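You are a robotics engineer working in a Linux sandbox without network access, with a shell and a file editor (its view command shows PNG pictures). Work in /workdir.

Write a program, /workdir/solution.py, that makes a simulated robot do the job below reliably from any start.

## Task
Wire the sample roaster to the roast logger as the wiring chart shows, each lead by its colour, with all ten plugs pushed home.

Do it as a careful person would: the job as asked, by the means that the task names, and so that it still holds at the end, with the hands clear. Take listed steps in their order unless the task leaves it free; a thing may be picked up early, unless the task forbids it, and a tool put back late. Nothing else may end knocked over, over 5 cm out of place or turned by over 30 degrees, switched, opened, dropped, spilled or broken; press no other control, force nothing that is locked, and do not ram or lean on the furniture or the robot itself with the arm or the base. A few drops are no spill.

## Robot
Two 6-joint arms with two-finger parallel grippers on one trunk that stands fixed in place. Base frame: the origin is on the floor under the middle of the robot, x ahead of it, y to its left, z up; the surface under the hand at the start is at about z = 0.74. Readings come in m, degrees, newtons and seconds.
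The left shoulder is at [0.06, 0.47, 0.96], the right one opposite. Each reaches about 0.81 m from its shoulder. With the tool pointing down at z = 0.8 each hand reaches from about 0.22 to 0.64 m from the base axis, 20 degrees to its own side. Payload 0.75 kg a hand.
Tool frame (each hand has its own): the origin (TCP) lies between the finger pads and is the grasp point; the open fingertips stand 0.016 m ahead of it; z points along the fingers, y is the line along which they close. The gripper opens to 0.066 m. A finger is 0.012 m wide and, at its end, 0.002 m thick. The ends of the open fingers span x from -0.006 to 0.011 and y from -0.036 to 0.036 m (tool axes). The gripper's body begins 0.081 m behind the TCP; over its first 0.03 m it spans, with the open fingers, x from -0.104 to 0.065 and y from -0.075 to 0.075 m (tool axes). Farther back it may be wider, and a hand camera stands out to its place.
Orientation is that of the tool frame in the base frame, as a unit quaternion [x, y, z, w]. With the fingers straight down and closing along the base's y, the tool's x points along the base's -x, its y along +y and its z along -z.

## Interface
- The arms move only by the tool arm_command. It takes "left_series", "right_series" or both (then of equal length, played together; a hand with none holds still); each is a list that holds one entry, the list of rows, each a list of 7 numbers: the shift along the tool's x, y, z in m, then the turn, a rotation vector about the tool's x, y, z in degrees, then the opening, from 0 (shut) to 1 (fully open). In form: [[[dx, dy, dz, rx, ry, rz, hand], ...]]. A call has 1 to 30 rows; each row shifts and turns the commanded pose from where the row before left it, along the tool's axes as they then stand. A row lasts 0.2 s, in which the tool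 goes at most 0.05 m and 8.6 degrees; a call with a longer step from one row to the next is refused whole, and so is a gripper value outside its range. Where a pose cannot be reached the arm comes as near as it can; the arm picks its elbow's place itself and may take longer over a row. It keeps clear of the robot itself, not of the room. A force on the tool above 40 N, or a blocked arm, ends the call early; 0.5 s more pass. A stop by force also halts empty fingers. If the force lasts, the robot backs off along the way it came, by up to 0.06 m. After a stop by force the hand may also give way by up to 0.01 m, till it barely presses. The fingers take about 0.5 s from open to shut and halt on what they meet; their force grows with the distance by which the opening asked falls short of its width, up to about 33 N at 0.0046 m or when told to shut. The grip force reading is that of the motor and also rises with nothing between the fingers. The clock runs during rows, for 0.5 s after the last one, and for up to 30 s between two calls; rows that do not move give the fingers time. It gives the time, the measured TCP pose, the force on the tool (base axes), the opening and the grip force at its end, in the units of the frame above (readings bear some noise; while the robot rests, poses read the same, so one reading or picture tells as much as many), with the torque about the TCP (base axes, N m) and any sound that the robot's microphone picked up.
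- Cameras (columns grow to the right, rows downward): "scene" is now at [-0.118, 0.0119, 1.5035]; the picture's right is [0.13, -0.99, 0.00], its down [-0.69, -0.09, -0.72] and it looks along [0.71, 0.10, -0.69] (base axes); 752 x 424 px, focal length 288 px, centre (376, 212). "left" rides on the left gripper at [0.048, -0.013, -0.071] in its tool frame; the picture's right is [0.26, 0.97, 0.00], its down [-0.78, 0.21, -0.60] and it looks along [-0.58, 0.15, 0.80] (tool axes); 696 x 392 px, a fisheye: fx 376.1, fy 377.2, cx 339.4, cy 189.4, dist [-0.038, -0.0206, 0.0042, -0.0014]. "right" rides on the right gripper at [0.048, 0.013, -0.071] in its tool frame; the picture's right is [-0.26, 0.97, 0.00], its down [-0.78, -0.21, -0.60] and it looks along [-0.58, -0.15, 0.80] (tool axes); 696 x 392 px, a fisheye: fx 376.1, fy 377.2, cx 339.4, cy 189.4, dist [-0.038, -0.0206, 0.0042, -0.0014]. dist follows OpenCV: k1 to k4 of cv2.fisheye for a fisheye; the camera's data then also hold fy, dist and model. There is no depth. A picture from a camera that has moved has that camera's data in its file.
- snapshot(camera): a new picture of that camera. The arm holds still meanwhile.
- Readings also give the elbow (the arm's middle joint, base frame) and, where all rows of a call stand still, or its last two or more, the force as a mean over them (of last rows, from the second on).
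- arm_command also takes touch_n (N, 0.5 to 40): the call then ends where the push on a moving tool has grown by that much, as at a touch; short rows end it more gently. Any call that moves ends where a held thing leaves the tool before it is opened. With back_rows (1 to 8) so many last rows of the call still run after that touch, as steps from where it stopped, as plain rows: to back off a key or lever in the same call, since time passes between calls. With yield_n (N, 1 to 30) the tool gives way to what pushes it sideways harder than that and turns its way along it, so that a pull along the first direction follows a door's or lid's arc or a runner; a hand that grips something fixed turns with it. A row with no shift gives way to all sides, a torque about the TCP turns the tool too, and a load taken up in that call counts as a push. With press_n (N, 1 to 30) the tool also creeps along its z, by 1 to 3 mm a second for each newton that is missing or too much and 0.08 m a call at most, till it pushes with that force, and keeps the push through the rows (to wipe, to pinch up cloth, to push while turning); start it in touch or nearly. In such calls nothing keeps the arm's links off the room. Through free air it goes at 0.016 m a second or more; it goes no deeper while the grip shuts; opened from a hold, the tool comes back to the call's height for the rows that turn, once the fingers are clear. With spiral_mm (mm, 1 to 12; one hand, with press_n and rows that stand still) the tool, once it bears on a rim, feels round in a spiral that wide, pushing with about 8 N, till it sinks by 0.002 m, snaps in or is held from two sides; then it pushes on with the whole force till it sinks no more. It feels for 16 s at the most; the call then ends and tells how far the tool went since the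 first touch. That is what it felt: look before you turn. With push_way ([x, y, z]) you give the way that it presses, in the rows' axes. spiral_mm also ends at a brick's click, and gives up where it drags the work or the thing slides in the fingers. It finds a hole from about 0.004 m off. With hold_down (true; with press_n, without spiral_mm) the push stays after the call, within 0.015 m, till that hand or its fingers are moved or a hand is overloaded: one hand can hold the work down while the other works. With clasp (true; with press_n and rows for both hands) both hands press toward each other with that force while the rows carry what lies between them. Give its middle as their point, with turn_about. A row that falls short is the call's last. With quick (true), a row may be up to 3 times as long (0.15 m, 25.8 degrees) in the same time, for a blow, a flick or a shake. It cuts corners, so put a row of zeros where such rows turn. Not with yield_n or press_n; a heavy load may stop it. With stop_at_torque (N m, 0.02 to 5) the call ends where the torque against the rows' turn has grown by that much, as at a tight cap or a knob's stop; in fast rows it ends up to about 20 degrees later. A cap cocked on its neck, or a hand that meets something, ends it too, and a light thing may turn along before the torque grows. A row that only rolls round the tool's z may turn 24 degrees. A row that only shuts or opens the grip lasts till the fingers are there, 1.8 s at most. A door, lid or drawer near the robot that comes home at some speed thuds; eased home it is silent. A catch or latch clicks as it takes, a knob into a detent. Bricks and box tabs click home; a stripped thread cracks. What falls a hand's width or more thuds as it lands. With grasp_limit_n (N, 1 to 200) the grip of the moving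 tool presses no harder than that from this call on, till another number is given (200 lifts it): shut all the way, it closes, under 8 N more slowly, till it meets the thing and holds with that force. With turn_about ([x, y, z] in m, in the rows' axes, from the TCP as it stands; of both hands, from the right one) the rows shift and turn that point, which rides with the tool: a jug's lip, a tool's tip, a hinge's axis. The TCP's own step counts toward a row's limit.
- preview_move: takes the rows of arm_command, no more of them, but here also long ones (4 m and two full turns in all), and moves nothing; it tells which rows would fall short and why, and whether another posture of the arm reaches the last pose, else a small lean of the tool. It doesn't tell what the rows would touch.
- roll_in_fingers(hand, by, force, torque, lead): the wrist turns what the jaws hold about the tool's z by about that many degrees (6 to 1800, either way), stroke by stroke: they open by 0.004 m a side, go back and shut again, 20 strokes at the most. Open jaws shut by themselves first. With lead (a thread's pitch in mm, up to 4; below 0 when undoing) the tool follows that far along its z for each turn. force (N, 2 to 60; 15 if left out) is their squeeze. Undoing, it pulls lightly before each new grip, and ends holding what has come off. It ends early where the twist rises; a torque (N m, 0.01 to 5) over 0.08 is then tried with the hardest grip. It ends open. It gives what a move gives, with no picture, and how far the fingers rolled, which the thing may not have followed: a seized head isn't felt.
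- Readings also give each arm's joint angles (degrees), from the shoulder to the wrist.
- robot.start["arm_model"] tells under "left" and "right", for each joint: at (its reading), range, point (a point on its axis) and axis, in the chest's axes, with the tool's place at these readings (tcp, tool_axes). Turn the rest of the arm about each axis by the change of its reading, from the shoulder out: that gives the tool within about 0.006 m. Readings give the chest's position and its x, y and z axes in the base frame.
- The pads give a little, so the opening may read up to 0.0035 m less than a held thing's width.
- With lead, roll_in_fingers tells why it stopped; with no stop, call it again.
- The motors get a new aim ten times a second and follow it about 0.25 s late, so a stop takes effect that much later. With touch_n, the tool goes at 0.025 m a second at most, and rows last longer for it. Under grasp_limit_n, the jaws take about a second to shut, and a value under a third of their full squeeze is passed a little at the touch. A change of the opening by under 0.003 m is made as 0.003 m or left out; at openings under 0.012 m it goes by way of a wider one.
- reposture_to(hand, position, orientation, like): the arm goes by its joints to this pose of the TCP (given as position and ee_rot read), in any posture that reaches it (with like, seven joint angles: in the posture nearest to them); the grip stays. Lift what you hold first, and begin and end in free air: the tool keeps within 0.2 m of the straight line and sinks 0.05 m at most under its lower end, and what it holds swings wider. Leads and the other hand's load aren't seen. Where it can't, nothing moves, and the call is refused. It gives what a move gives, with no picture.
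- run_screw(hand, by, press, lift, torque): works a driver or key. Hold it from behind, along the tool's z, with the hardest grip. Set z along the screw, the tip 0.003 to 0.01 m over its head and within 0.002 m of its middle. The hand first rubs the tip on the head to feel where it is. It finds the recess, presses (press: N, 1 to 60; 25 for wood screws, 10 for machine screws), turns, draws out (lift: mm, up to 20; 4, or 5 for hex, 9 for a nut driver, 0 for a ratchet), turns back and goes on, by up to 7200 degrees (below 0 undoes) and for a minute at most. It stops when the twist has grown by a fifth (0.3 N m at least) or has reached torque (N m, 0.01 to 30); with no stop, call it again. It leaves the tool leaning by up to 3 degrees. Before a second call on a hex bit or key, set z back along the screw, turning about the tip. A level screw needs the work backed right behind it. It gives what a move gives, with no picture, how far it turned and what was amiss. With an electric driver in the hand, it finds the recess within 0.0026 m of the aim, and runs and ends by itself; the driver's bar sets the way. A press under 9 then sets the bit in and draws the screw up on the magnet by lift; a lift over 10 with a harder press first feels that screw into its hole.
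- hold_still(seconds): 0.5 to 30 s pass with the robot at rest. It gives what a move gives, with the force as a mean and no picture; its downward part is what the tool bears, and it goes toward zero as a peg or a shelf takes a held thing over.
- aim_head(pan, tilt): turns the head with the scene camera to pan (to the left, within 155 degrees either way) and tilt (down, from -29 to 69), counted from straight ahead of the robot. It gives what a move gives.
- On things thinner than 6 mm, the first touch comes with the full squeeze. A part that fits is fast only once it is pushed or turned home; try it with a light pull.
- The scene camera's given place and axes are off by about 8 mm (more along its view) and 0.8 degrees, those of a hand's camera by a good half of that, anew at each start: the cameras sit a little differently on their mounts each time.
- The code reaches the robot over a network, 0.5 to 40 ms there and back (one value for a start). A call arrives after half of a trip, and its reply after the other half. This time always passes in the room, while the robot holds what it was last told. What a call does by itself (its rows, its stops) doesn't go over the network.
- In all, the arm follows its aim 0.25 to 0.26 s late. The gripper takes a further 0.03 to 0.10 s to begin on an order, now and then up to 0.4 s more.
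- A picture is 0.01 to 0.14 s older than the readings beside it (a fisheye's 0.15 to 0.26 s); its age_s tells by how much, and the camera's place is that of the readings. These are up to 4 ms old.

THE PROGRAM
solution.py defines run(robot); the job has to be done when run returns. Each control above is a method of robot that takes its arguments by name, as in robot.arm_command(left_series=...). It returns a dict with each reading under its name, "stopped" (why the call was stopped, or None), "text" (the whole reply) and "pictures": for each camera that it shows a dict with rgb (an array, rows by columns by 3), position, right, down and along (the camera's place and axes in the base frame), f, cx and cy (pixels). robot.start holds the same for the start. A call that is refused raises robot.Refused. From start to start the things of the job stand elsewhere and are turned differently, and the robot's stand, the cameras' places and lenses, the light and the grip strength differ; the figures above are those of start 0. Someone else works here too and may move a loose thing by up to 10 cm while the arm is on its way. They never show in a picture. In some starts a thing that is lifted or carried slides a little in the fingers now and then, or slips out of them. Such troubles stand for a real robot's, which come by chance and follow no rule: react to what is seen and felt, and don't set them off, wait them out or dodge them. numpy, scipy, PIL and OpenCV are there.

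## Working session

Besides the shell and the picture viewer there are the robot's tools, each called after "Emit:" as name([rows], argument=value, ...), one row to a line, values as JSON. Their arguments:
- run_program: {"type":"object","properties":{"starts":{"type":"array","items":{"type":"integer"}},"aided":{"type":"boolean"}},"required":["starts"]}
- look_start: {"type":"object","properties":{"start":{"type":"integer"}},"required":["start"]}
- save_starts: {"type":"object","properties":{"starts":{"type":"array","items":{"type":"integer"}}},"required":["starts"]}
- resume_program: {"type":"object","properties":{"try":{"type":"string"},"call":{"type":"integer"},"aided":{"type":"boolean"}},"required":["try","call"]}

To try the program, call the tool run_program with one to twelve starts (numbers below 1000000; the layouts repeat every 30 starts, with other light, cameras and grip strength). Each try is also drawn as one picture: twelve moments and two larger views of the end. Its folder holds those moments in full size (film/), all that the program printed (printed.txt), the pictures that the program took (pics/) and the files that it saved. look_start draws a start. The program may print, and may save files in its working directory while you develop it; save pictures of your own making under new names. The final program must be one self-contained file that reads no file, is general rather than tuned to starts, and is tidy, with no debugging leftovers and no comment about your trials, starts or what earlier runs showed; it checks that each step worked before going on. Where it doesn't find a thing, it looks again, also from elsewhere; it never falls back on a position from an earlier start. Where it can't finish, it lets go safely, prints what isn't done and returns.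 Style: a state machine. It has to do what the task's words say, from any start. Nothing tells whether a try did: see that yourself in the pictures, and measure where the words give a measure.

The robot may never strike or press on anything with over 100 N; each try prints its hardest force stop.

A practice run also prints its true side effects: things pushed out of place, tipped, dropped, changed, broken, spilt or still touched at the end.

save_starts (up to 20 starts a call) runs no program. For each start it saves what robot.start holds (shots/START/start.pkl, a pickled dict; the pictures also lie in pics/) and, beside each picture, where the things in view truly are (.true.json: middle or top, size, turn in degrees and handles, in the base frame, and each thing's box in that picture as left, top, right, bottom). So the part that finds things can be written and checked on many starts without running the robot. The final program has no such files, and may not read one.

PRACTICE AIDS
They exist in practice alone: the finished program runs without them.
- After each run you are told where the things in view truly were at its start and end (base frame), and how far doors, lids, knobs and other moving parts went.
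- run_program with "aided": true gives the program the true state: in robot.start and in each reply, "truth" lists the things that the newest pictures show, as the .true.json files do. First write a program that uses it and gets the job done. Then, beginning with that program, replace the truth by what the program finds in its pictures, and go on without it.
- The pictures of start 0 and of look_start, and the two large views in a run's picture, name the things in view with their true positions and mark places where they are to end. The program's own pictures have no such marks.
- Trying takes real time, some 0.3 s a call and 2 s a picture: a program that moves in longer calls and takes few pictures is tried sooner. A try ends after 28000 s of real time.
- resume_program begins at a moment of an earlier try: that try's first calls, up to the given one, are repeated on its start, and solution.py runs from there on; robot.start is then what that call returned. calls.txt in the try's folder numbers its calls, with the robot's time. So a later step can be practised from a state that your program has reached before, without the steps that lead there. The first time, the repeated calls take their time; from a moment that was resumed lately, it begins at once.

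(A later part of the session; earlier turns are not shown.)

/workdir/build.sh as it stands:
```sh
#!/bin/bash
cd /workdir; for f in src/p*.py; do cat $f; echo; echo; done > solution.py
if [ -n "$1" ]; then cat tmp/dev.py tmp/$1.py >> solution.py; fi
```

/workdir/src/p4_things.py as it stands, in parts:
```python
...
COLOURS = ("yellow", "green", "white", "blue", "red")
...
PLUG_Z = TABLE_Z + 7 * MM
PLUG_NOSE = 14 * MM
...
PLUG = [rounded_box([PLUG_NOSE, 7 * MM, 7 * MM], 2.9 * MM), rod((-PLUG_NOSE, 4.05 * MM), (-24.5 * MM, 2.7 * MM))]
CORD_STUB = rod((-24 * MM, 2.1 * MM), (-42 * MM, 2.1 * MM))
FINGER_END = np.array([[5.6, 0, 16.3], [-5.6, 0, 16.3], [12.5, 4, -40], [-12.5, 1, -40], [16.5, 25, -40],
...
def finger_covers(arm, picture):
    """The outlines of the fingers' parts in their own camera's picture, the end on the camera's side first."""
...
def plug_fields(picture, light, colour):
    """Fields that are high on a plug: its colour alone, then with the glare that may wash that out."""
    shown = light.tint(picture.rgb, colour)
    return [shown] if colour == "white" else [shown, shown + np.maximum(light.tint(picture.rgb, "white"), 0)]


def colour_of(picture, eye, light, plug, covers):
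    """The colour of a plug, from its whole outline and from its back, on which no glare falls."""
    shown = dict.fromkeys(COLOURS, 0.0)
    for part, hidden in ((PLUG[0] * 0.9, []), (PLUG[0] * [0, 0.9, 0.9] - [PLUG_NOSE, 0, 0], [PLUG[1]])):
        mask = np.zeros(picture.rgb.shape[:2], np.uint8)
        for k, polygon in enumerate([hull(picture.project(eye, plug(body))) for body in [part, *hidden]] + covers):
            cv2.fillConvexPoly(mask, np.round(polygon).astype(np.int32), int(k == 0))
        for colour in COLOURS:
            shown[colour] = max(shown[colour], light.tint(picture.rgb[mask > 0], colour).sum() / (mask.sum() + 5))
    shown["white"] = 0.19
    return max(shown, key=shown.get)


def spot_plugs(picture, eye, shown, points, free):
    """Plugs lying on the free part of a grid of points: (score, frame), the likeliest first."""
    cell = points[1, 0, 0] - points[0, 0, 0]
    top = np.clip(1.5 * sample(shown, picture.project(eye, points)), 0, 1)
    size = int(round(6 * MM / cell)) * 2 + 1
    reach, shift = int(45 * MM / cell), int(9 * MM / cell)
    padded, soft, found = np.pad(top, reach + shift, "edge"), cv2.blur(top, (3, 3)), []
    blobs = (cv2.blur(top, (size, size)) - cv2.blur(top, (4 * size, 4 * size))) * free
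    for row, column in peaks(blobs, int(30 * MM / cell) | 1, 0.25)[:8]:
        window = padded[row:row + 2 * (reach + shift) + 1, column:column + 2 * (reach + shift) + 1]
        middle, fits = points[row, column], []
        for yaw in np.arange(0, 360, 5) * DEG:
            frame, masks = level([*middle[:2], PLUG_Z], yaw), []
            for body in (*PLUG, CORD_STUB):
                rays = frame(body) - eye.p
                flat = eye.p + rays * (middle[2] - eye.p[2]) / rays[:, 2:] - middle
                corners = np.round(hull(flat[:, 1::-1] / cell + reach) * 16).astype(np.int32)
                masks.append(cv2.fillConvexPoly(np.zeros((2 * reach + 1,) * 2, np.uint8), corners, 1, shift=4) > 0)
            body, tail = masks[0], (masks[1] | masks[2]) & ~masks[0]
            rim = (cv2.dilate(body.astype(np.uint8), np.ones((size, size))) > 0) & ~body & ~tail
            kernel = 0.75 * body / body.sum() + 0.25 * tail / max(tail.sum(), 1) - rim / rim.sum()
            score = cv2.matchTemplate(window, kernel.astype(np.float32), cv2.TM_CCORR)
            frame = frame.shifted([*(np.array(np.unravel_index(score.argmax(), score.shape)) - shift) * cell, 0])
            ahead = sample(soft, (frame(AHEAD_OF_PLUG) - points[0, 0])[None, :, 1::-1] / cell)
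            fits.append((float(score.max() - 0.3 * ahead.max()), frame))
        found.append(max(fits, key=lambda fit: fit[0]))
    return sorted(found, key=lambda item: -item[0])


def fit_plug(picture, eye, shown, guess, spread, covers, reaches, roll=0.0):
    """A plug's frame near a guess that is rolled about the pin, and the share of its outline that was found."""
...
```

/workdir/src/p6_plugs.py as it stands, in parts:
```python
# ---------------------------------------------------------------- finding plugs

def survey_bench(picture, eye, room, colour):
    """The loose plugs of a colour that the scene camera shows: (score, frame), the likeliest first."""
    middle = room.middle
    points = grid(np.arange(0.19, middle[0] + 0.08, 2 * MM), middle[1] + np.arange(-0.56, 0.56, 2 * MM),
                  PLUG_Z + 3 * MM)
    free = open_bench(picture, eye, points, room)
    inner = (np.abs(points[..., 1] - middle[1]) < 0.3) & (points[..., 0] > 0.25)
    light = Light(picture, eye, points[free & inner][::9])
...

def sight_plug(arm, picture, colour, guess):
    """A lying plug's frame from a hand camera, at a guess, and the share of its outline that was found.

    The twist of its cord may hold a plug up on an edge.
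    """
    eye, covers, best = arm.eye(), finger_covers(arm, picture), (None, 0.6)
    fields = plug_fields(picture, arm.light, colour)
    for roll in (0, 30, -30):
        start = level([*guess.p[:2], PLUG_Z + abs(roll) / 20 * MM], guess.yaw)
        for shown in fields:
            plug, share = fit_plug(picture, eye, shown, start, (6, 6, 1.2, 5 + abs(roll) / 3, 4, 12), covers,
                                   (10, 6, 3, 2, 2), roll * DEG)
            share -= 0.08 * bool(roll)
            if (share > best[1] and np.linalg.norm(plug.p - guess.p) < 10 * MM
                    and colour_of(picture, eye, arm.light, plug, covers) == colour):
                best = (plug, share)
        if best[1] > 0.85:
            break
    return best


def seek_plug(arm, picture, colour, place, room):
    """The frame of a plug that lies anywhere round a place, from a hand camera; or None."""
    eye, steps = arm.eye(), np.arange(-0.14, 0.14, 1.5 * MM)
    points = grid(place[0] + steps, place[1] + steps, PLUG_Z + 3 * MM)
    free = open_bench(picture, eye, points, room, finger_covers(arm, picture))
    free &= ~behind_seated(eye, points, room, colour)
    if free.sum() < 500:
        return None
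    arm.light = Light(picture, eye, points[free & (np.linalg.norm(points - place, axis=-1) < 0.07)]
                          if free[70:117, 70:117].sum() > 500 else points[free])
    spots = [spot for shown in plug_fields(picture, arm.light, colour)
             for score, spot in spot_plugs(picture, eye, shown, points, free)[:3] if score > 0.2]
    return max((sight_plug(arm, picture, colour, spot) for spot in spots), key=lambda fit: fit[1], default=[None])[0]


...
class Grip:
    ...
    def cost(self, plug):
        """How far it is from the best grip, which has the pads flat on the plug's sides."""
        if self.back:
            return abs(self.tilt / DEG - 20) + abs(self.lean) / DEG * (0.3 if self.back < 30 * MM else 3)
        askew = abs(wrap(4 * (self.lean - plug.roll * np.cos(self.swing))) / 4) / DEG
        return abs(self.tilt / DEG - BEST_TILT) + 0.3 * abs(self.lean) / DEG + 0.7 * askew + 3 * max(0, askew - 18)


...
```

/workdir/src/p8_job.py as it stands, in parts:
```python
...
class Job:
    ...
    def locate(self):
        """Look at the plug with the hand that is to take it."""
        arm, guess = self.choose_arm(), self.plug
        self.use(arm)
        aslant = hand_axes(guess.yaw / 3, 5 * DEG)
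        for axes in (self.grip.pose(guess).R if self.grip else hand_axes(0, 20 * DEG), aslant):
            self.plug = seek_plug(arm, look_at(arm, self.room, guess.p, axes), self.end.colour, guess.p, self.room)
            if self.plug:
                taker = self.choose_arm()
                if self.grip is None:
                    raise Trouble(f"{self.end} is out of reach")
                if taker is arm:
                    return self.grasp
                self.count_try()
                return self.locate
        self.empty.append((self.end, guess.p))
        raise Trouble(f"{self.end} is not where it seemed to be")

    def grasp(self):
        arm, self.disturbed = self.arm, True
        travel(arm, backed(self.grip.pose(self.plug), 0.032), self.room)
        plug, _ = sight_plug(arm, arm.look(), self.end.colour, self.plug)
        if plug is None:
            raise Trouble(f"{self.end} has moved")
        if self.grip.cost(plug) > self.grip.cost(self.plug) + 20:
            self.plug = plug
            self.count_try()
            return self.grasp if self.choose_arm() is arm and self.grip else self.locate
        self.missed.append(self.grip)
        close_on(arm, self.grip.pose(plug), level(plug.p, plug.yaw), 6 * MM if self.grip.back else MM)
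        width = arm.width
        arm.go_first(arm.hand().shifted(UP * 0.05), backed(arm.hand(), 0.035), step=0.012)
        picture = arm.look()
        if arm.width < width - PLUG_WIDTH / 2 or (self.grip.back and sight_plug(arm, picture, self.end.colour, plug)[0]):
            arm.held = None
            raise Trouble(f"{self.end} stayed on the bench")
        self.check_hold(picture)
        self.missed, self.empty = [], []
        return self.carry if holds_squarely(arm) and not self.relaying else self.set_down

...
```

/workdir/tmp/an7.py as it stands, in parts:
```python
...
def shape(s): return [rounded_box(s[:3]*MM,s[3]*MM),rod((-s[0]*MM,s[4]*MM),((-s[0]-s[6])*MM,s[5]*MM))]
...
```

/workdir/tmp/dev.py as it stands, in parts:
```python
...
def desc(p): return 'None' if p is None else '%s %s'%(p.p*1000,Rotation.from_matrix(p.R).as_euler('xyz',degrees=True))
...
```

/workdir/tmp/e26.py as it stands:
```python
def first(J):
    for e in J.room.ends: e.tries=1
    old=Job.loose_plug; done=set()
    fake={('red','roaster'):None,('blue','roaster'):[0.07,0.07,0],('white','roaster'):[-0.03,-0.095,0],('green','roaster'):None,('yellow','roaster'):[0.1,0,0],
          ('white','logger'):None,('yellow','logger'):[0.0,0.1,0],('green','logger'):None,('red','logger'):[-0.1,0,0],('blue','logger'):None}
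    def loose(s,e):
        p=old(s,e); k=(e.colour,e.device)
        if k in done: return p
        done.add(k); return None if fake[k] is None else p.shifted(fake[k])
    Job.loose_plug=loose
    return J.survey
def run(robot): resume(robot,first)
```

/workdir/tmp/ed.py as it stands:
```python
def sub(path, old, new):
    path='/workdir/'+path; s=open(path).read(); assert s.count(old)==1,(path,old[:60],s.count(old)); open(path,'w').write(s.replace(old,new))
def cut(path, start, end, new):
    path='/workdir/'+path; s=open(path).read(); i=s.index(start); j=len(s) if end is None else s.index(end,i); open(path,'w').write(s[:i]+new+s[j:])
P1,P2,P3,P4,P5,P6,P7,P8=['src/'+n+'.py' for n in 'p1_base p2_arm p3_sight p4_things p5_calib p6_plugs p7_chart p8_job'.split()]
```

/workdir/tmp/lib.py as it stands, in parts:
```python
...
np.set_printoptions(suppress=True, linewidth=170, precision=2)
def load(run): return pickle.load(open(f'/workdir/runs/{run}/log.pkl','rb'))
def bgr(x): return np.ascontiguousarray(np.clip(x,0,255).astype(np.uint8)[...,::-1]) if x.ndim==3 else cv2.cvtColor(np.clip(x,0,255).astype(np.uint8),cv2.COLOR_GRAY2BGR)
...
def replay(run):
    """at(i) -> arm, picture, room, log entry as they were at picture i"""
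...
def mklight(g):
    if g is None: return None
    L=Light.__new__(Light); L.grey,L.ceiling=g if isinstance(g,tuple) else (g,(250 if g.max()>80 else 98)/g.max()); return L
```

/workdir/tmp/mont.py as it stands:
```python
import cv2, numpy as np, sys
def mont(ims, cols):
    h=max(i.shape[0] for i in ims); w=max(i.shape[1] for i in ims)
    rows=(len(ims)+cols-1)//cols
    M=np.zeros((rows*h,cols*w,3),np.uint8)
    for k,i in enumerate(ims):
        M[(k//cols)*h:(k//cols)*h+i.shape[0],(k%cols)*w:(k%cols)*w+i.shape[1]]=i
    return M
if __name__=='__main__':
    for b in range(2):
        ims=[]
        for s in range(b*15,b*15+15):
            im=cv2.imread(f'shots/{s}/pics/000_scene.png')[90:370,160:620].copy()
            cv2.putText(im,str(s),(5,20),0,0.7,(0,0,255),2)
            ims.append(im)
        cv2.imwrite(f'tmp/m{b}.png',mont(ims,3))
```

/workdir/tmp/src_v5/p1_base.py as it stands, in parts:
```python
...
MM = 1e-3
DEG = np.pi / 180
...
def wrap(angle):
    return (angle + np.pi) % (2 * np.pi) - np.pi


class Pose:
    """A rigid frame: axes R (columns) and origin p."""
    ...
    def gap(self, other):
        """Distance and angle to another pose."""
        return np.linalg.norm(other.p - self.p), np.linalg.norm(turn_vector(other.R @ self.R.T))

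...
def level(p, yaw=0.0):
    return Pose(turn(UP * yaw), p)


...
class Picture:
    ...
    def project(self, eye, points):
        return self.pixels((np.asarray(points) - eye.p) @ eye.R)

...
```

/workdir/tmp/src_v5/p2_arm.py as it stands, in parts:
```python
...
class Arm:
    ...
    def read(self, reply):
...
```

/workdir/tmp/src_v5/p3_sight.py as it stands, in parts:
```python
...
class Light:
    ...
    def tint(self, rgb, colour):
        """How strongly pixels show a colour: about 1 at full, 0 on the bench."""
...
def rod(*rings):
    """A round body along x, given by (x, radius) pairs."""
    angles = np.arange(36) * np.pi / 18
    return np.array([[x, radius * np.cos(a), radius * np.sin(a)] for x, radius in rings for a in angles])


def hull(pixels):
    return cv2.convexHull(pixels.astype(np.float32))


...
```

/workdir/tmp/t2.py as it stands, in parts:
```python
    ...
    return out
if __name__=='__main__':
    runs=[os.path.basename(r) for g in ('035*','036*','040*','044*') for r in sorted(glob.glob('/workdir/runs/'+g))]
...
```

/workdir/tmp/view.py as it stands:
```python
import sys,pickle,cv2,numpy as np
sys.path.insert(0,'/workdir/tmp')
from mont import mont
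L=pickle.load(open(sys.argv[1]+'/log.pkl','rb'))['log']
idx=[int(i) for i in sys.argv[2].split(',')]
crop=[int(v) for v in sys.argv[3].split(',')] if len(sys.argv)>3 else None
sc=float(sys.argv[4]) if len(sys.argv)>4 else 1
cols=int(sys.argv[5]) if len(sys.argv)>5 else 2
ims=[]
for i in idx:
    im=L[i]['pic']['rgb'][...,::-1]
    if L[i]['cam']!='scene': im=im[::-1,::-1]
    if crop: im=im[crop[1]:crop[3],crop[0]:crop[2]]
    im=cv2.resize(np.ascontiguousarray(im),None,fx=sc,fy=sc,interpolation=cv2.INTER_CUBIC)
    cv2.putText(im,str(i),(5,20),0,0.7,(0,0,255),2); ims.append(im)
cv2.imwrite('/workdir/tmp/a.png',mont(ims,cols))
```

```bash
cd /workdir/tmp && cat > ed59.py <<'E'
from ed import *
cut(P4,'def colour_of','def spot_plugs','''def pixels_on(picture, eye, body, hidden, covers):
    """The colours of the pixels on a convex body, but for those on the hidden bodies and under the covers."""
    mask = np.zeros(picture.rgb.shape[:2], np.uint8)
    for k, polygon in enumerate([hull(picture.project(eye, part)) for part in [body, *hidden]] + covers):
        cv2.fillConvexPoly(mask, np.round(polygon).astype(np.int32), int(k == 0))
    return picture.rgb[mask > 0]


def colour_of(picture, eye, light, plug, covers):
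    """The colour of a plug, from its whole outline and from its back, on which no glare falls."""
    parts = [pixels_on(picture, eye, plug(PLUG[0] * 0.9), [], covers),
             pixels_on(picture, eye, plug(PLUG[0] * [0, 0.9, 0.9] - [PLUG_NOSE, 0, 0]), [plug(PLUG[1])], covers)]
    shown = {colour: max(light.tint(rgb, colour).sum() / (len(rgb) + 5) for rgb in parts) for colour in COLOURS}
    shown["white"] = 0.19
    return max(shown, key=shown.get)


def right_way_round(picture, eye, light, colour, plug, covers):
    """A plug's frame, turned about if its cord shows at the end that was taken for the pin's."""
    def cord_shows(frame):
        rgb = pixels_on(picture, eye, frame(CORD_ROOT), [frame(PLUG[0] * 1.08)], covers)
        return (np.clip(2.5 * light.tint(rgb, colour), 0, 1).sum() + 8) / (len(rgb) + 16)

    about = plug @ level([0, 0, 0], np.pi)
    return about if cord_shows(about) > cord_shows(plug) + 0.2 else plug


''')
sub(P4,'CORD_STUB = ','CORD_ROOT = rod((-PLUG_NOSE, 3.6 * MM), (-28 * MM, 2.2 * MM))\nCORD_STUB = ')
sub(P6,'                best = (plug, share)\n        if best[1] > 0.85','                best = (right_way_round(picture, eye, arm.light, colour, plug, covers), share)\n        if best[1] > 0.85')
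sub(P8,'                if taker is arm:\n','                if taker is arm and np.linalg.norm(self.plug.p - guess.p) < 30 * MM:\n')
sub(P8,'"""Look at the plug with the hand that is to take it."""','"""Look at the plug with the hand that is to take it, and once more if it lies at the edge of that view."""')
sub(P8,'if self.grip.cost(plug) > self.grip.cost(self.plug) + 20:','if self.grip.cost(plug) > self.grip.cost(self.plug) + 20 or np.cos(plug.yaw - self.plug.yaw) < 0:')
E
python3 ed59.py; cp ../runs/040_start109/cal.pkl ../runs/044_start109/; cat > t3.py <<'E'
from lib import *
D,at,E=replay('044_start109'); L=D['log']
for i,l in enumerate(L[:-1]):
    if l['cam']=='scene' or l['state'] not in('locate','grasp') or l['end'][0]!='blue' or l['held'] is not None: continue
    a,p,room,l=at(i)
    if l['state']=='locate': r=seek_plug(a,p,'blue',l['guess'].p,room); print(i,'locate',desc(l['guess']),'->',desc(r))
    else: print(i,'grasp',desc(l['guess']),'->',desc(sight_plug(a,p,'blue',l['guess'])[0]))
E
python3 t3.py; grep -n "TROUBLE" ../runs/044_start109/notes.txt | cut -c1-120
```

```text
11 locate [338.  404.6 747. ] [ 0.  0. 85.] -> [270.5 330.3 746.7] [ 1.2  1.1 91. ]
12 grasp [270.5 330.3 746.7] [ -1.2  -1.  -89. ] -> [270.1 331.1 746.1] [ 0.8 -0.8 89.7]
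54 locate [394.  278.7 747. ] [   0.    0. -145.] -> [394.8 278.7 746.6] [  -0.9    0.7 -138.9]
55 grasp [394.8 278.7 746.6] [  -0.9    0.7 -138.9] -> [394.1 278.8 745.8] [  -1.4    0.9 -138.7]
58 locate [360.  342.7 747. ] [  0.   0. 145.] -> [369.8 336.  746.8] [  1.3   0.1 -32.8]
59 grasp [369.8 336.  746.8] [ -1.3  -0.1 147.2] -> [370.5 335.3 746.4] [ -1.6  -1.4 -30.4]
101 locate [394.  274.6 747. ] [   0.    0. -130.] -> [383.9 264.2 746.5] [  -0.5    0.4 -130.8]
102 grasp [383.9 264.2 746.5] [  -0.5    0.4 -130.8] -> [385.2 269.2 747.5] [   1.8    0.1 -131.3]
171 locate [286.5 -85.1 746.6] [   0.1   -0.9 -124.7] -> [288.1 -85.5 746.4] [  -0.7   -0.1 -124. ]
172 grasp [288.1 -85.5 746.4] [  -0.7   -0.1 -124. ] -> [287.7 -85.6 745.5] [   0.     1.6 -123.9]
178 locate [350.  150.5 747. ] [  0.   0. 155.] -> None
510:  TROUBLE the white plug for socket 1 of the logger is not where it seemed to be w0.0201 #131
520:  TROUBLE something is in the way of the fingers w0.0245 #134
663:  TROUBLE the blue plug for socket 4 of the roaster is not where it seemed to be w0.0248 #179
672:  TROUBLE the blue plug for socket 4 of the roaster has moved w0.0248 #182
681:  TROUBLE the blue plug for socket 4 of the roaster has moved w0.0248 #185
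690:  TROUBLE the blue plug for socket 4 of the roaster has moved w0.0248 #188
715:  TROUBLE the blue plug for socket 4 of the roaster has moved w0.0248 #197
725:  TROUBLE the blue plug for socket 4 of the roaster has moved w0.0248 #201Traceback (most recent call last):
  File "/workdir/tmp/t3.py", line 6, in <module>
    if l['state']=='locate': r=seek_plug(a,p,'blue',l['guess'].p,room); print(i,'locate',desc(l['guess']),'->',desc(r))
                                                    ^^^^^^^^^^^^
AttributeError: 'NoneType' object has no attribute 'p'
```

```bash
cd /workdir && sed -n '495,511p;640,730p' runs/044_start109/notes.txt | grep -v "creep\|sight_held\|sight_front\|press\|TEXT.*snap\|line_up\|release\|carry\|check\|sight_seated\|recover" | cut -c1-130;  python3 tmp/view.py runs/044_start109 130,172,178,181,182,196 0,0,696,392 1 2
```

```text
1627 insert the yellow plug for socket 1 of the roaster
1652 survey the yellow plug for socket 1 of the roaster
1654 search the white plug for socket 1 of the logger
     seek_plug [430.9 109.3 746.9] [   0.1    0.6 -115.8] #129 0.79 0.75 0.70 0.25 0.33 0.15
1656 locate the white plug for socket 1 of the logger
     seek_plug None #130
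     seek_plug None #131 0.27 0.32 0.16 0.19 0.22 0.12
  TROUBLE the white plug for socket 1 of the logger is not where it seemed to be w0.0201 #131
     sight_plug [287.7 -85.6 745.5] [   0.1    1.6 -123.9] #172 1.00 1.00
     close_on 0.0129 [ 2.  -2.  13.5] [167.9 -32.4 179.7] #172
1991 insert the blue plug for socket 5 of the logger
2015 survey the blue plug for socket 5 of the logger
    -> the blue plug for socket 4 of the roaster [350.  150.5 747. ] [  0.   0. 155.]
2017 locate the blue plug for socket 4 of the roaster
     seek_plug None #178 0.53 0.52 0.55 0.55 0.62 0.64
     seek_plug None #179 0.27 0.26 0.35 0.27 0.38 0.51
  TROUBLE the blue plug for socket 4 of the roaster is not where it seemed to be w0.0248 #179
2022 survey the blue plug for socket 4 of the roaster
    -> the blue plug for socket 4 of the roaster [366.  144.4 747. ] [  0.   0. -25.]
2024 locate the blue plug for socket 4 of the roaster
     seek_plug [377.  144.  748.4] [-61.8  -1.4 -35.6] #181 0.51 0.51 0.90 0.88 0.92 0.88
    grip left False 32 24 0.025 0.0 0.0 0
2026 grasp the blue plug for socket 4 of the roaster
     sight_plug None #182 0.45 0.47 0.60 0.60 0.60 0.63
  TROUBLE the blue plug for socket 4 of the roaster has moved w0.0248 #182
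2031 survey the blue plug for socket 4 of the roaster
    -> the blue plug for socket 4 of the roaster [366.  144.4 747. ] [  0.   0. -25.]
2033 locate the blue plug for socket 4 of the roaster
     seek_plug [377.5 143.7 748.6] [ 27.1  -1.3 -35.8] #184 0.33 0.33 0.25 0.34 0.38 0.40
    grip left False 32 24 0.025 0.0 0.0 0
2035 grasp the blue plug for socket 4 of the roaster
     sight_plug None #185 0.38 0.38 0.67 0.67 0.62 0.58
  TROUBLE the blue plug for socket 4 of the roaster has moved w0.0248 #185
2040 survey the blue plug for socket 4 of the roaster
    -> the blue plug for socket 4 of the roaster [366.  144.4 747. ] [  0.   0. -25.]
2042 locate the blue plug for socket 4 of the roaster
     seek_plug [377.2 144.  748.6] [ 27.2  -1.6 -35.6] #187 0.40 0.40 0.92 0.88 0.86 0.88
    grip left False 32 24 0.025 0.0 0.0 0
2044 grasp the blue plug for socket 4 of the roaster
     sight_plug None #188 0.49 0.48 0.65 0.66 0.57 0.56
  TROUBLE the blue plug for socket 4 of the roaster has moved w0.0248 #188
2049 survey the blue plug for socket 4 of the roaster
2051 search the blue plug for socket 4 of the roaster
     seek_plug None #190 0.31 0.31 0.33 0.34 0.28 0.28
     seek_plug [377.  152.1 748.2] [ 43.1   1.6 -17.5] #191 0.41 0.66 0.97 0.86 0.35 0.35
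2055 locate the blue plug for socket 4 of the roaster
     seek_plug [379.7 147.2 747.9] [ 32.2   1.3 -28. ] #192 0.43 0.34 0.89 0.92 0.91 0.89
    grip left False 32 30 0.025 0.0 0.0 0
2057 grasp the blue plug for socket 4 of the roaster
     sight_plug [378.6 148.1 749.1] [-53.2  -6.  -29.9] #193 0.50 0.49 0.73 0.70 0.78 0.73
     close_on 0.0129 [ 5.3  0.3 16. ] [ 150.4  -32.8 -179.6] #193
2071 set_down the blue plug for socket 4 of the roaster
     choose_spot [300.    3.2 747. ] [ 0.  0. 50.] #194
2084 survey the blue plug for socket 4 of the roaster
    -> the blue plug for socket 4 of the roaster [282.  -17.6 747. ] [   0.    0. -140.]
2086 locate the blue plug for socket 4 of the roaster
     seek_plug [299.1  -3.6 746.8] [  -0.2    1.2 -150. ] #196 0.60 0.62 0.36 0.41 0.53 0.48
    grip left False 32 0 0.025 0.0 0.0 0
2088 grasp the blue plug for socket 4 of the roaster
     sight_plug None #197 0.43 0.43 0.29 0.31 0.46 0.43
  TROUBLE the blue plug for socket 4 of the roaster has moved w0.0248 #197
2093 survey the blue plug for socket 4 of the roaster
    -> the blue plug for socket 4 of the roaster [282.  -17.6 747. ] [   0.    0. -140.]
2096 locate the blue plug for socket 4 of the roaster
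     seek_plug None #199 0.56 0.59 0.42 0.46 0.52 0.52
     seek_plug [298.7   0.7 747.3] [  -3.5    0.3 -138.7] #200 0.81 0.83 0.83 0.84 0.86 0.86
    grip left False 32 0 0.025 0.0 0.0 0
2100 grasp the blue plug for socket 4 of the roaster
     sight_plug None #201 0.45 0.45 0.31 0.31 0.42 0.42
  TROUBLE the blue plug for socket 4 of the roaster has moved w0.0248 #201
2105 survey the blue plug for socket 4 of the roaster
2105 inspect the blue plug for socket 4 of the roaster
2105 survey the blue plug for socket 4 of the roaster
```

View /workdir/tmp/a.png

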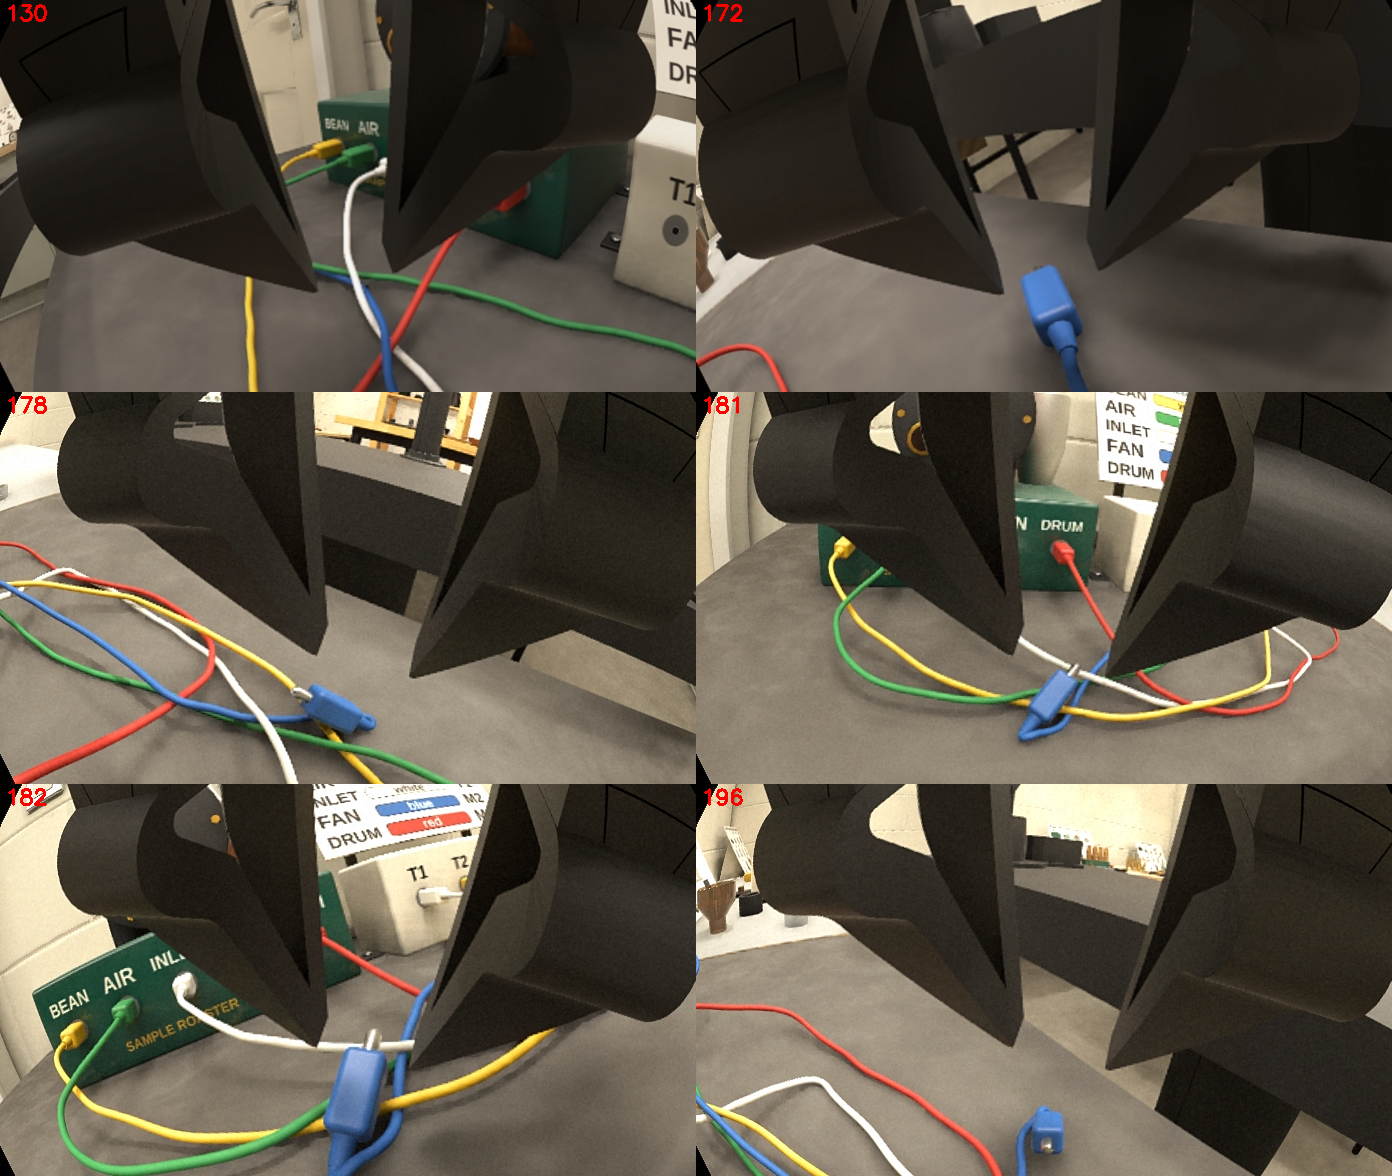

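```bash
cd /workdir/tmp && cat > ed60.py <<'E'
from ed import *
cut(P6,'def sight_plug','def seek_plug','''def sight_plug(arm, picture, colour, guess):
    """A lying plug's frame from a hand camera, at a guess, and the share of its outline that was found."""
    eye, covers, best = arm.eye(), finger_covers(arm, picture), (None, 0.6)
    fields = plug_fields(picture, arm.light, colour)
    for (roll, lift, spread), doubt in zip(LIES, (0, 0.08, 0.08, 0.12, 0.12)):
        start = level(guess.p + (eye.p - guess.p) * (PLUG_Z + lift * MM - guess.p[2]) / (eye.p - guess.p)[2], guess.yaw)
        for shown in fields:
            plug, share = fit_plug(picture, eye, shown, start, spread, covers, (10, 6, 3, 2, 2), roll * DEG)
            if (share - doubt > best[1] and np.linalg.norm(plug.p - start.p) < 10 * MM
                    and colour_of(picture, eye, arm.light, plug, covers) == colour):
                best = (right_way_round(picture, eye, arm.light, colour, plug, covers), share - doubt)
        if best[1] > 0.85:
            break
    return best


''')
sub(P6,'''finding plugs

''','''finding plugs

# How a plug may lie, as its roll, its lift and the spread of its pose (mm, degrees): flat, held up on an edge by
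# the twist of its cord, or across other leads.
LIES = [(0, 0, (6, 6, 1.2, 5, 4, 12)), *[(roll, 1.5, (6, 6, 1.2, 15, 4, 12)) for roll in (30, -30)],
        *[(roll, 6, (6, 6, 5, 20, 15, 15)) for roll in (20, -20)]]


''')
E
cp -r ../src src_v6; python3 ed60.py; cat > t3.py <<'E'
from lib import *
D,at,E=replay('044_start109'); L=D['log']
for i in (178,179,181,182,184,185,187,188,192,193,196,197,199,200,201):
    a,p,room,l=at(i)
    if l['state']=='locate': r=seek_plug(a,p,'blue',l['guess'].p,room); print(i,'locate',desc(l['guess']),'->',desc(r))
    else: r=sight_plug(a,p,'blue',l['guess']); print(i,'grasp',desc(l['guess']),'->',desc(r[0]),'%.2f'%r[1])
E
python3 t3.py
```

```text
178 locate [350.  150.5 747. ] [  0.   0. 155.] -> [361.7 142.8 748.4] [-36.2   0.2 -85.8]Traceback (most recent call last):
  File "/workdir/tmp/t3.py", line 5, in <module>
    if l['state']=='locate': r=seek_plug(a,p,'blue',l['guess'].p,room); print(i,'locate',desc(l['guess']),'->',desc(r))
                                                    ^^^^^^^^^^^^
AttributeError: 'NoneType' object has no attribute 'p'
```

```bash
cd /workdir/tmp && sed -i 's/(178,179,181,182,184,185,187,188,192,193,196,197,199,200,201)/(178,181,182,184,185,187,188,192,193,196,197,199,201)/' t3.py && python3 t3.py
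```

```text
178 locate [350.  150.5 747. ] [  0.   0. 155.] -> [361.7 142.8 748.4] [-36.2   0.2 -85.8]
181 locate [366.  144.4 747. ] [  0.   0. -25.] -> [372.6 145.5 751.1] [ 21.3  -5.2 -38.5]
182 grasp [377.  144.  748.4] [-61.8  -1.4 -35.6] -> [374.4 146.2 751.5] [ 31.4 -19.2 -43.5] 0.69
184 locate [366.  144.4 747. ] [  0.   0. -25.] -> [377.4 143.7 748.5] [-60.6  -1.6 -35.7]
185 grasp [377.5 143.7 748.6] [ 27.1  -1.3 -35.8] -> [373.5 145.9 751.8] [ 29.  -16.1 -41.8] 0.79
187 locate [366.  144.4 747. ] [  0.   0. -25.] -> [372.1 145.6 751.5] [ 21.6  -5.9 -38.2]
188 grasp [377.2 144.  748.6] [ 27.2  -1.6 -35.6] -> [373.3 146.  751.9] [ 27.4 -15.6 -42.1] 0.82
192 locate [377.  152.1 748.2] [ 43.1   1.6 -17.5] -> [373.6 147.6 751.7] [ 34.4  -0.3 -28.3]
193 grasp [379.7 147.2 747.9] [ 32.2   1.3 -28. ] -> [377.4 147.8 750.3] [ 38.7 -17.9 -38.5] 0.71
196 locate [282.  -17.6 747. ] [   0.    0. -140.] -> [299.1  -3.6 746.8] [  -0.2    1.2 -150. ]
197 grasp [299.1  -3.6 746.8] [  -0.2    1.2 -150. ] -> None 0.60
199 locate [282.  -17.6 747. ] [   0.    0. -140.] -> None
201 grasp [298.7   0.7 747.3] [  -3.5    0.3 -138.7] -> None 0.60
```

```bash
cd /workdir && cat > tmp/t4.py <<'E'
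from lib import *
import multiprocessing as mp
new=sight_plug
s=open('/workdir/tmp/src_v5/p6_plugs.py').read(); exec(s[s.index('def sight_plug'):s.index('def seek_plug')].replace('def sight_plug','def old'))
def job(run):
    out=[]; D,at,E=replay(run); L=D['log']
    for i,l in enumerate(L[:-1]):
        if l['cam']=='scene' or l['state'] not in('locate','grasp'): continue
        a,p,room,l=at(i); colour=l['end'][0]; nxt=L[i+1]
        if l['held'] is not None:
            if a.width>0.008: continue
            guess=l['guess']; kind='lifted'
        elif l['state']=='locate':
            if nxt['cam']!=l['cam'] or nxt['state']!='grasp': continue
            a.light=mklight(nxt['grey']); guess=Pose(*nxt['plug']); kind='locate'
        else: guess=l['guess']; kind='grasp'
        o,n=old(a,p,colour,guess),new(a,p,colour,guess)
        if (o[0] is None)!=(n[0] is None) or (o[0] and (o[0].gap(n[0])[0]>1.2*MM or abs(wrap(o[0].yaw-n[0].yaw))>3*DEG)):
            out.append('%s %d %s %s %s %.2f | %s %.2f'%(run,i,kind,colour,desc(o[0]),o[1],desc(n[0]),n[1]))
    return out
if __name__=='__main__':
    runs=[os.path.basename(r) for g in ('033*','035*','036*','040*') for r in sorted(glob.glob('/workdir/runs/'+g))]
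    with mp.Pool(2) as P: print('\n'.join(sum(P.map(job,runs,1),[])))
E
cd tmp && time OMP_NUM_THREADS=1 OPENBLAS_NUM_THREADS=1 python3 t4.py
```

```text
033_start70 48 grasp green [429.8 308.9 746.6] [  2.3   3.1 112.7] 0.76 | [429.1 309.9 745.8] [  3.2   2.3 112.9] 0.76
033_start83 53 locate green [425.5 397.1 746.5] [ 2.6  2.4 67.8] 0.87 | [425.2 395.4 747.9] [ 0.4  3.1 67.6] 0.86
035_start71 60 lifted yellow [425.4 344.  746.7] [-0.1 -1.5 93.3] 0.71 | [425.5 340.  746.7] [ 4.2 18.3 96.3] 0.73
035_start71 69 locate white [385.3 261.  748.1] [ -17.6    2.6 -111.7] 0.72 | [386.  263.2 751. ] [ -14.    10.5 -111.2] 0.77
035_start76 86 grasp blue [ 269.6 -316.   748. ] [ -2.9   2.8 -89.6] 0.82 | [ 269.4 -317.2  746.9] [ -1.    0.9 -89. ] 0.81
035_start79 22 locate red [429.3 286.4 746.7] [ 1.3  1.6 98.6] 0.86 | [430.9 280.7 751.5] [  8.1   6.9 100.1] 0.84
040_start106 45 grasp green [390.6 191.3 745.8] [  4.1   2.5 141. ] 0.77 | [391.3 191.1 746.8] [  4.    3.7 140.9] 0.78
040_start110 27 locate blue [257.2 294.1 746.6] [ 1.9  2.2 93.4] 0.82 | [257.6 292.6 748. ] [ 0.5  3.2 93.8] 0.82
real	1m16.073s
user	2m17.449s
sys	0m9.453s
```

```bash
cd /workdir && ./build.sh full; python3 tmp/mkres.py 040_start109 45 >> solution.py; cat tmp/e26.py >> solution.py
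```

```text
(no output)
```

Emit:
resume_program(try="040_start109", call=45)

```text
start 109: the program ran to its end; ended at 986 s after 731 calls; force stops 0; side effects: none; picture: runs/045_start109/film.png
truly, at the start (base frame, m): yellow lead middle [0.308, 0.01, 0.743]; yellow plug middle [0.315, 0.313, 0.747], turned -1.0 degrees; yellow plug middle [0.301, -0.293, 0.747], turned -1.0 degrees; green lead middle [0.462, 0.107, 0.743]; green plug middle [0.433, 0.409, 0.747], turned 6.0 degrees; green plug middle [0.492, -0.194, 0.747], turned 6.0 degrees; white lead middle [0.419, -0.093, 0.743]; white plug middle [0.361, 0.205, 0.747], turned 12.0 degrees; white plug middle [0.481, -0.389, 0.747], turned 19.0 degrees; blue lead middle [0.249, 0.027, 0.743]; blue plug middle [0.258, 0.328, 0.747], turned -2.0 degrees; blue plug middle [0.239, -0.273, 0.747], turned -2.0 degrees; red lead middle [0.446, -0.018, 0.743]; red plug middle [0.417, 0.282, 0.747], turned 5.0 degrees; red plug middle [0.476, -0.317, 0.747], turned 7.0 degrees
truly, at the end (base frame, m): yellow lead middle [0.392, 0.113, 0.759]; yellow plug middle [0.524, 0.295, 0.785], turned -90.0 degrees; yellow plug middle [0.524, -0.065, 0.785], turned 90.0 degrees; green lead middle [0.41, 0.096, 0.756]; green plug middle [0.524, 0.245, 0.785], turned -90.0 degrees; green plug middle [0.524, -0.115, 0.785], turned 90.0 degrees; white lead middle [0.402, 0.027, 0.759]; white plug middle [0.524, 0.195, 0.785], turned -90.0 degrees; white plug middle [0.524, -0.015, 0.785], turned 91.0 degrees; blue lead middle [0.391, -0.027, 0.76]; blue plug middle [0.522, 0.145, 0.785], turned -90.0 degrees; blue plug middle [0.522, -0.215, 0.785], turned 90.0 degrees; red lead middle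 [0.393, -0.048, 0.756]; red plug middle [0.522, 0.095, 0.785], turned -90.0 degrees; red plug middle [0.522, -0.165, 0.785], turned 90.0 degrees; new ring burr middle [0.376, -0.55, 0.751], turned -90.0 degrees
grasp: something is in the way of the fingers
grasp: something is in the way of the fingers
All ten plugs are home.
{'pecks': 10, 'snaps': np.int64(10), 'relays': 1, 'troubles': 2, 'again': 0}
```

```bash
cd /workdir; grep "search\|locate\|seek_plug\|TROUBLE\|->\|set_down\|push_again\|draw_back" runs/045_start109/notes.txt | cut -c1-90 | head -90
```

```text
2 search the red plug for socket 5 of the roaster
     seek_plug None #1 0.14 0.14 0.17 0.17 0.15 0.13
     seek_plug None #2 0.15 0.15 0.34 0.34 0.35 0.35
     seek_plug [427.8 288.2 746.7] [-0.9 -0.1 96.7] #3 1.00 0.98 0.11 0.21 0.76 0.77
8 locate the red plug for socket 5 of the roaster
     seek_plug [428.2 287.  746.6] [ 2.3  1.3 98.2] #4 1.00 1.00 0.36 0.36 0.11 0.11
    -> the blue plug for socket 4 of the roaster [338.  404.7 747. ] [ 0.  0. 85.]
66 locate the blue plug for socket 4 of the roaster
     seek_plug [270.5 330.  746.8] [ 1.   0.2 90.1] #11 0.90 0.88 0.90 0.88 0.00 0.05
68 locate the blue plug for socket 4 of the roaster
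     seek_plug [269.5 332.4 746.6] [ 2.   2.  91.4] #12 0.88 0.88 0.88 0.88 0.00 0.28
    -> the white plug for socket 3 of the roaster [342.  109.7 747. ] [ 0.  0. 95.]
125 locate the white plug for socket 3 of the roaster
     seek_plug [373.9 208.6 746.7] [ -0.2   1.  101.5] #19 0.97 0.40 0.38 0.37 0.38 0.33
127 locate the white plug for socket 3 of the roaster
     seek_plug [375.2 206.4 746.7] [  1.9   1.3 103.6] #20 0.98 0.36 0.31 0.38 0.42 0.46
187 search the green plug for socket 2 of the roaster
     seek_plug None #27 0.24 0.23 0.32 0.33 0.30 0.23
     seek_plug None #28 0.08 0.08 0.23 0.23 0.25 0.25
     seek_plug [439.9 411.7 746.8] [-0.4  1.8 95.7] #29 1.00 1.00 0.23 0.31 0.37 0.43
193 locate the green plug for socket 2 of the roaster
     seek_plug [442.6 411.5 746.7] [ 1.6  1.3 97.9] #30 1.00 1.00 1.00 1.00 0.00 0.19
    -> the yellow plug for socket 1 of the roaster [424.  316.6 747. ] [ 0.  0. 90.]
254 locate the yellow plug for socket 1 of the roaster
     seek_plug [327.6 312.4 747.6] [ 0.2 -0.1 90.4] #37 1.00 0.98 0.15 0.15 0.48 0.48
256 locate the yellow plug for socket 1 of the roaster
     seek_plug [326.4 315.1 747.1] [-0.  -0.2 90.4] #38 1.00 1.00 0.47 0.47 0.48 0.48
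316 search the white plug for socket 1 of the logger
     seek_plug None #45 0.22 0.18 0.30 0.20 0.19 0.33
     seek_plug None #46 0.42 0.00 0.00 0.00 0.54 0.14
     seek_plug [ 471.6 -350.6  747.1] [ -0.3   0.7 -79.2] #47 1.00
322 locate the white plug for socket 1 of the logger
     seek_plug [ 473.8 -350.7  746.6] [ -1.2   1.3 -80. ] #48 0.94 0.65 0.75 0.61 0.68 0.6
  TROUBLE something is in the way of the fingers w0.0238 #49
    -> the white plug for socket 1 of the logger [ 474.  -353.7  747. ] [  0.   0. -80.]
339 locate the white plug for socket 1 of the logger
     seek_plug [ 474.1 -350.4  746.7] [ -2.6   1.2 -81. ] #51 0.94 0.58 0.78 0.63 0.74 0.6
  TROUBLE something is in the way of the fingers w0.0241 #52
    -> the white plug for socket 1 of the logger [ 474.  -353.7  747. ] [  0.   0. -80.]
357 locate the white plug for socket 1 of the logger
     seek_plug [ 474.  -350.5  746.8] [ -0.9   1.  -80.2] #54 1.00 0.69 0.75 0.67 0.73 0.6
376 set_down the white plug for socket 1 of the logger
    -> the white plug for socket 1 of the logger [ 382.  -225.7  747. ] [0. 0. 0.]
392 locate the white plug for socket 1 of the logger
     seek_plug [ 385.8 -225.2  746.9] [ 4.2  2.9 -1.6] #58 0.92 0.31 0.02 0.25 0.09 0.35
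    -> the yellow plug for socket 2 of the logger [ 300.  -113.7  747. ] [  0.   0. -90.]
451 locate the yellow plug for socket 2 of the logger
     seek_plug [ 303.7 -212.7  746.8] [  0.4   1.  -91.9] #65 1.00 1.00 0.11 0.11 0.12 0.1
453 locate the yellow plug for socket 2 of the logger
     seek_plug [ 304.5 -211.4  746.7] [ -1.3   1.1 -93.2] #66 1.00 1.00 0.39 0.39 0.00 0.0
516 search the green plug for socket 3 of the logger
     seek_plug None #73 0.30 0.30 0.32 0.32 0.47 0.47
     seek_plug None #74 0.30 0.30 0.33 0.33 0.33 0.33
     seek_plug [ 501.5 -214.3  746.7] [  0.1   0.  -96.8] #75 1.00 0.98 0.26 0.35 0.28 0.3
522 locate the green plug for socket 3 of the logger
     seek_plug [ 503.2 -213.6  746.5] [  2.9   2.3 -96.1] #76 1.00 1.00 0.30 0.30 0.15 0.1
    -> the red plug for socket 4 of the logger [ 396.  -341.5  747. ] [  0.   0. -60.]
583 locate the red plug for socket 4 of the logger
     seek_plug [ 494.2 -338.4  746.8] [  0.2   0.8 -59.2] #83 1.00 1.00 0.37 0.37 0.34 0.3
585 locate the red plug for socket 4 of the logger
     seek_plug [ 493.8 -336.6  746.6] [ -3.1   1.6 -61.2] #84 1.00 1.00 0.35 0.35 0.38 0.3
643 search the blue plug for socket 5 of the logger
     seek_plug None #91 0.00 0.30 0.00 0.24 0.00 0.24
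     seek_plug None #92 0.34 0.34 0.30 0.30 0.36 0.36
     seek_plug None #93 0.00 0.41 0.00 0.36 0.00 0.29
     seek_plug [ 245.8 -296.   746.7] [  1.7   1.4 -92.6] #94 0.96 0.96 0.19 0.19 0.17 0.1
651 locate the blue plug for socket 5 of the logger
     seek_plug [ 246.3 -295.6  746.7] [ -0.6   1.3 -94.6] #95 0.96 0.98 0.40 0.40 0.48 0.4
```

```bash
cd /workdir && cp -r src tmp/src_v7 && ./build.sh && awk 'length>120{print FILENAME":"FNR": "length}' src/p*.py; python3 -m pyflakes solution.py 2>&1 | head; python3 - <<'E'
import re,ast
s=open('/workdir/solution.py').read(); t=ast.parse(s)
names=set()
for n in ast.walk(t):
    if isinstance(n,(ast.FunctionDef,ast.ClassDef)): names.add(n.name)
for n in t.body:
    if isinstance(n,ast.Assign): names|={x.id for x in n.targets if isinstance(x,ast.Name)}
    if isinstance(n,(ast.Import,ast.ImportFrom)): names|={a.asname or a.name for a in n.names}
print([n for n in names if len(re.findall(r'\b'+re.escape(n)+r'\b',s))<2])
attrs=set(re.findall(r'self\.(\w+)',s)); print([a for a in attrs if len(re.findall(r'\.'+a+r'\b',s))<2 and ('def '+a) not in s])
print(len(s.splitlines()))
E
```

```text
src/p2_arm.py:62: 121
src/p3_sight.py:115: 121
src/p6_plugs.py:163: 121
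src/p6_plugs.py:285: 121
src/p8_job.py:217: 121
python3.13: No module named pyflakes
['__matmul__', '__call__', 'on_level', '__str__']
['aside']
1686
```

```bash
cd /workdir && ls && wc -l src/*.py solution.py && awk 'length>120{print FILENAME":"FNR": "length}' src/*.py && grep -n "on_level" src/*.py; cat build.sh
```

```text
build.sh
pics
runs
shots
solution.py
src
start0
tmp
   136 src/p1_base.py
   232 src/p2_arm.py
   117 src/p3_sight.py
   371 src/p4_things.py
    96 src/p5_calib.py
   302 src/p6_plugs.py
    60 src/p7_chart.py
   356 src/p8_job.py
  1686 solution.py
  3356 total
src/p2_arm.py:62: 121
src/p3_sight.py:115: 121
src/p6_plugs.py:163: 121
src/p6_plugs.py:285: 121
src/p8_job.py:217: 121
src/p1_base.py:128:    def on_level(self, eye, pixels, height):
#!/bin/bash
cd /workdir; for f in src/p*.py; do cat $f; echo; echo; done > solution.py
if [ -n "$1" ]; then cat tmp/dev.py tmp/$1.py >> solution.py; fi
```

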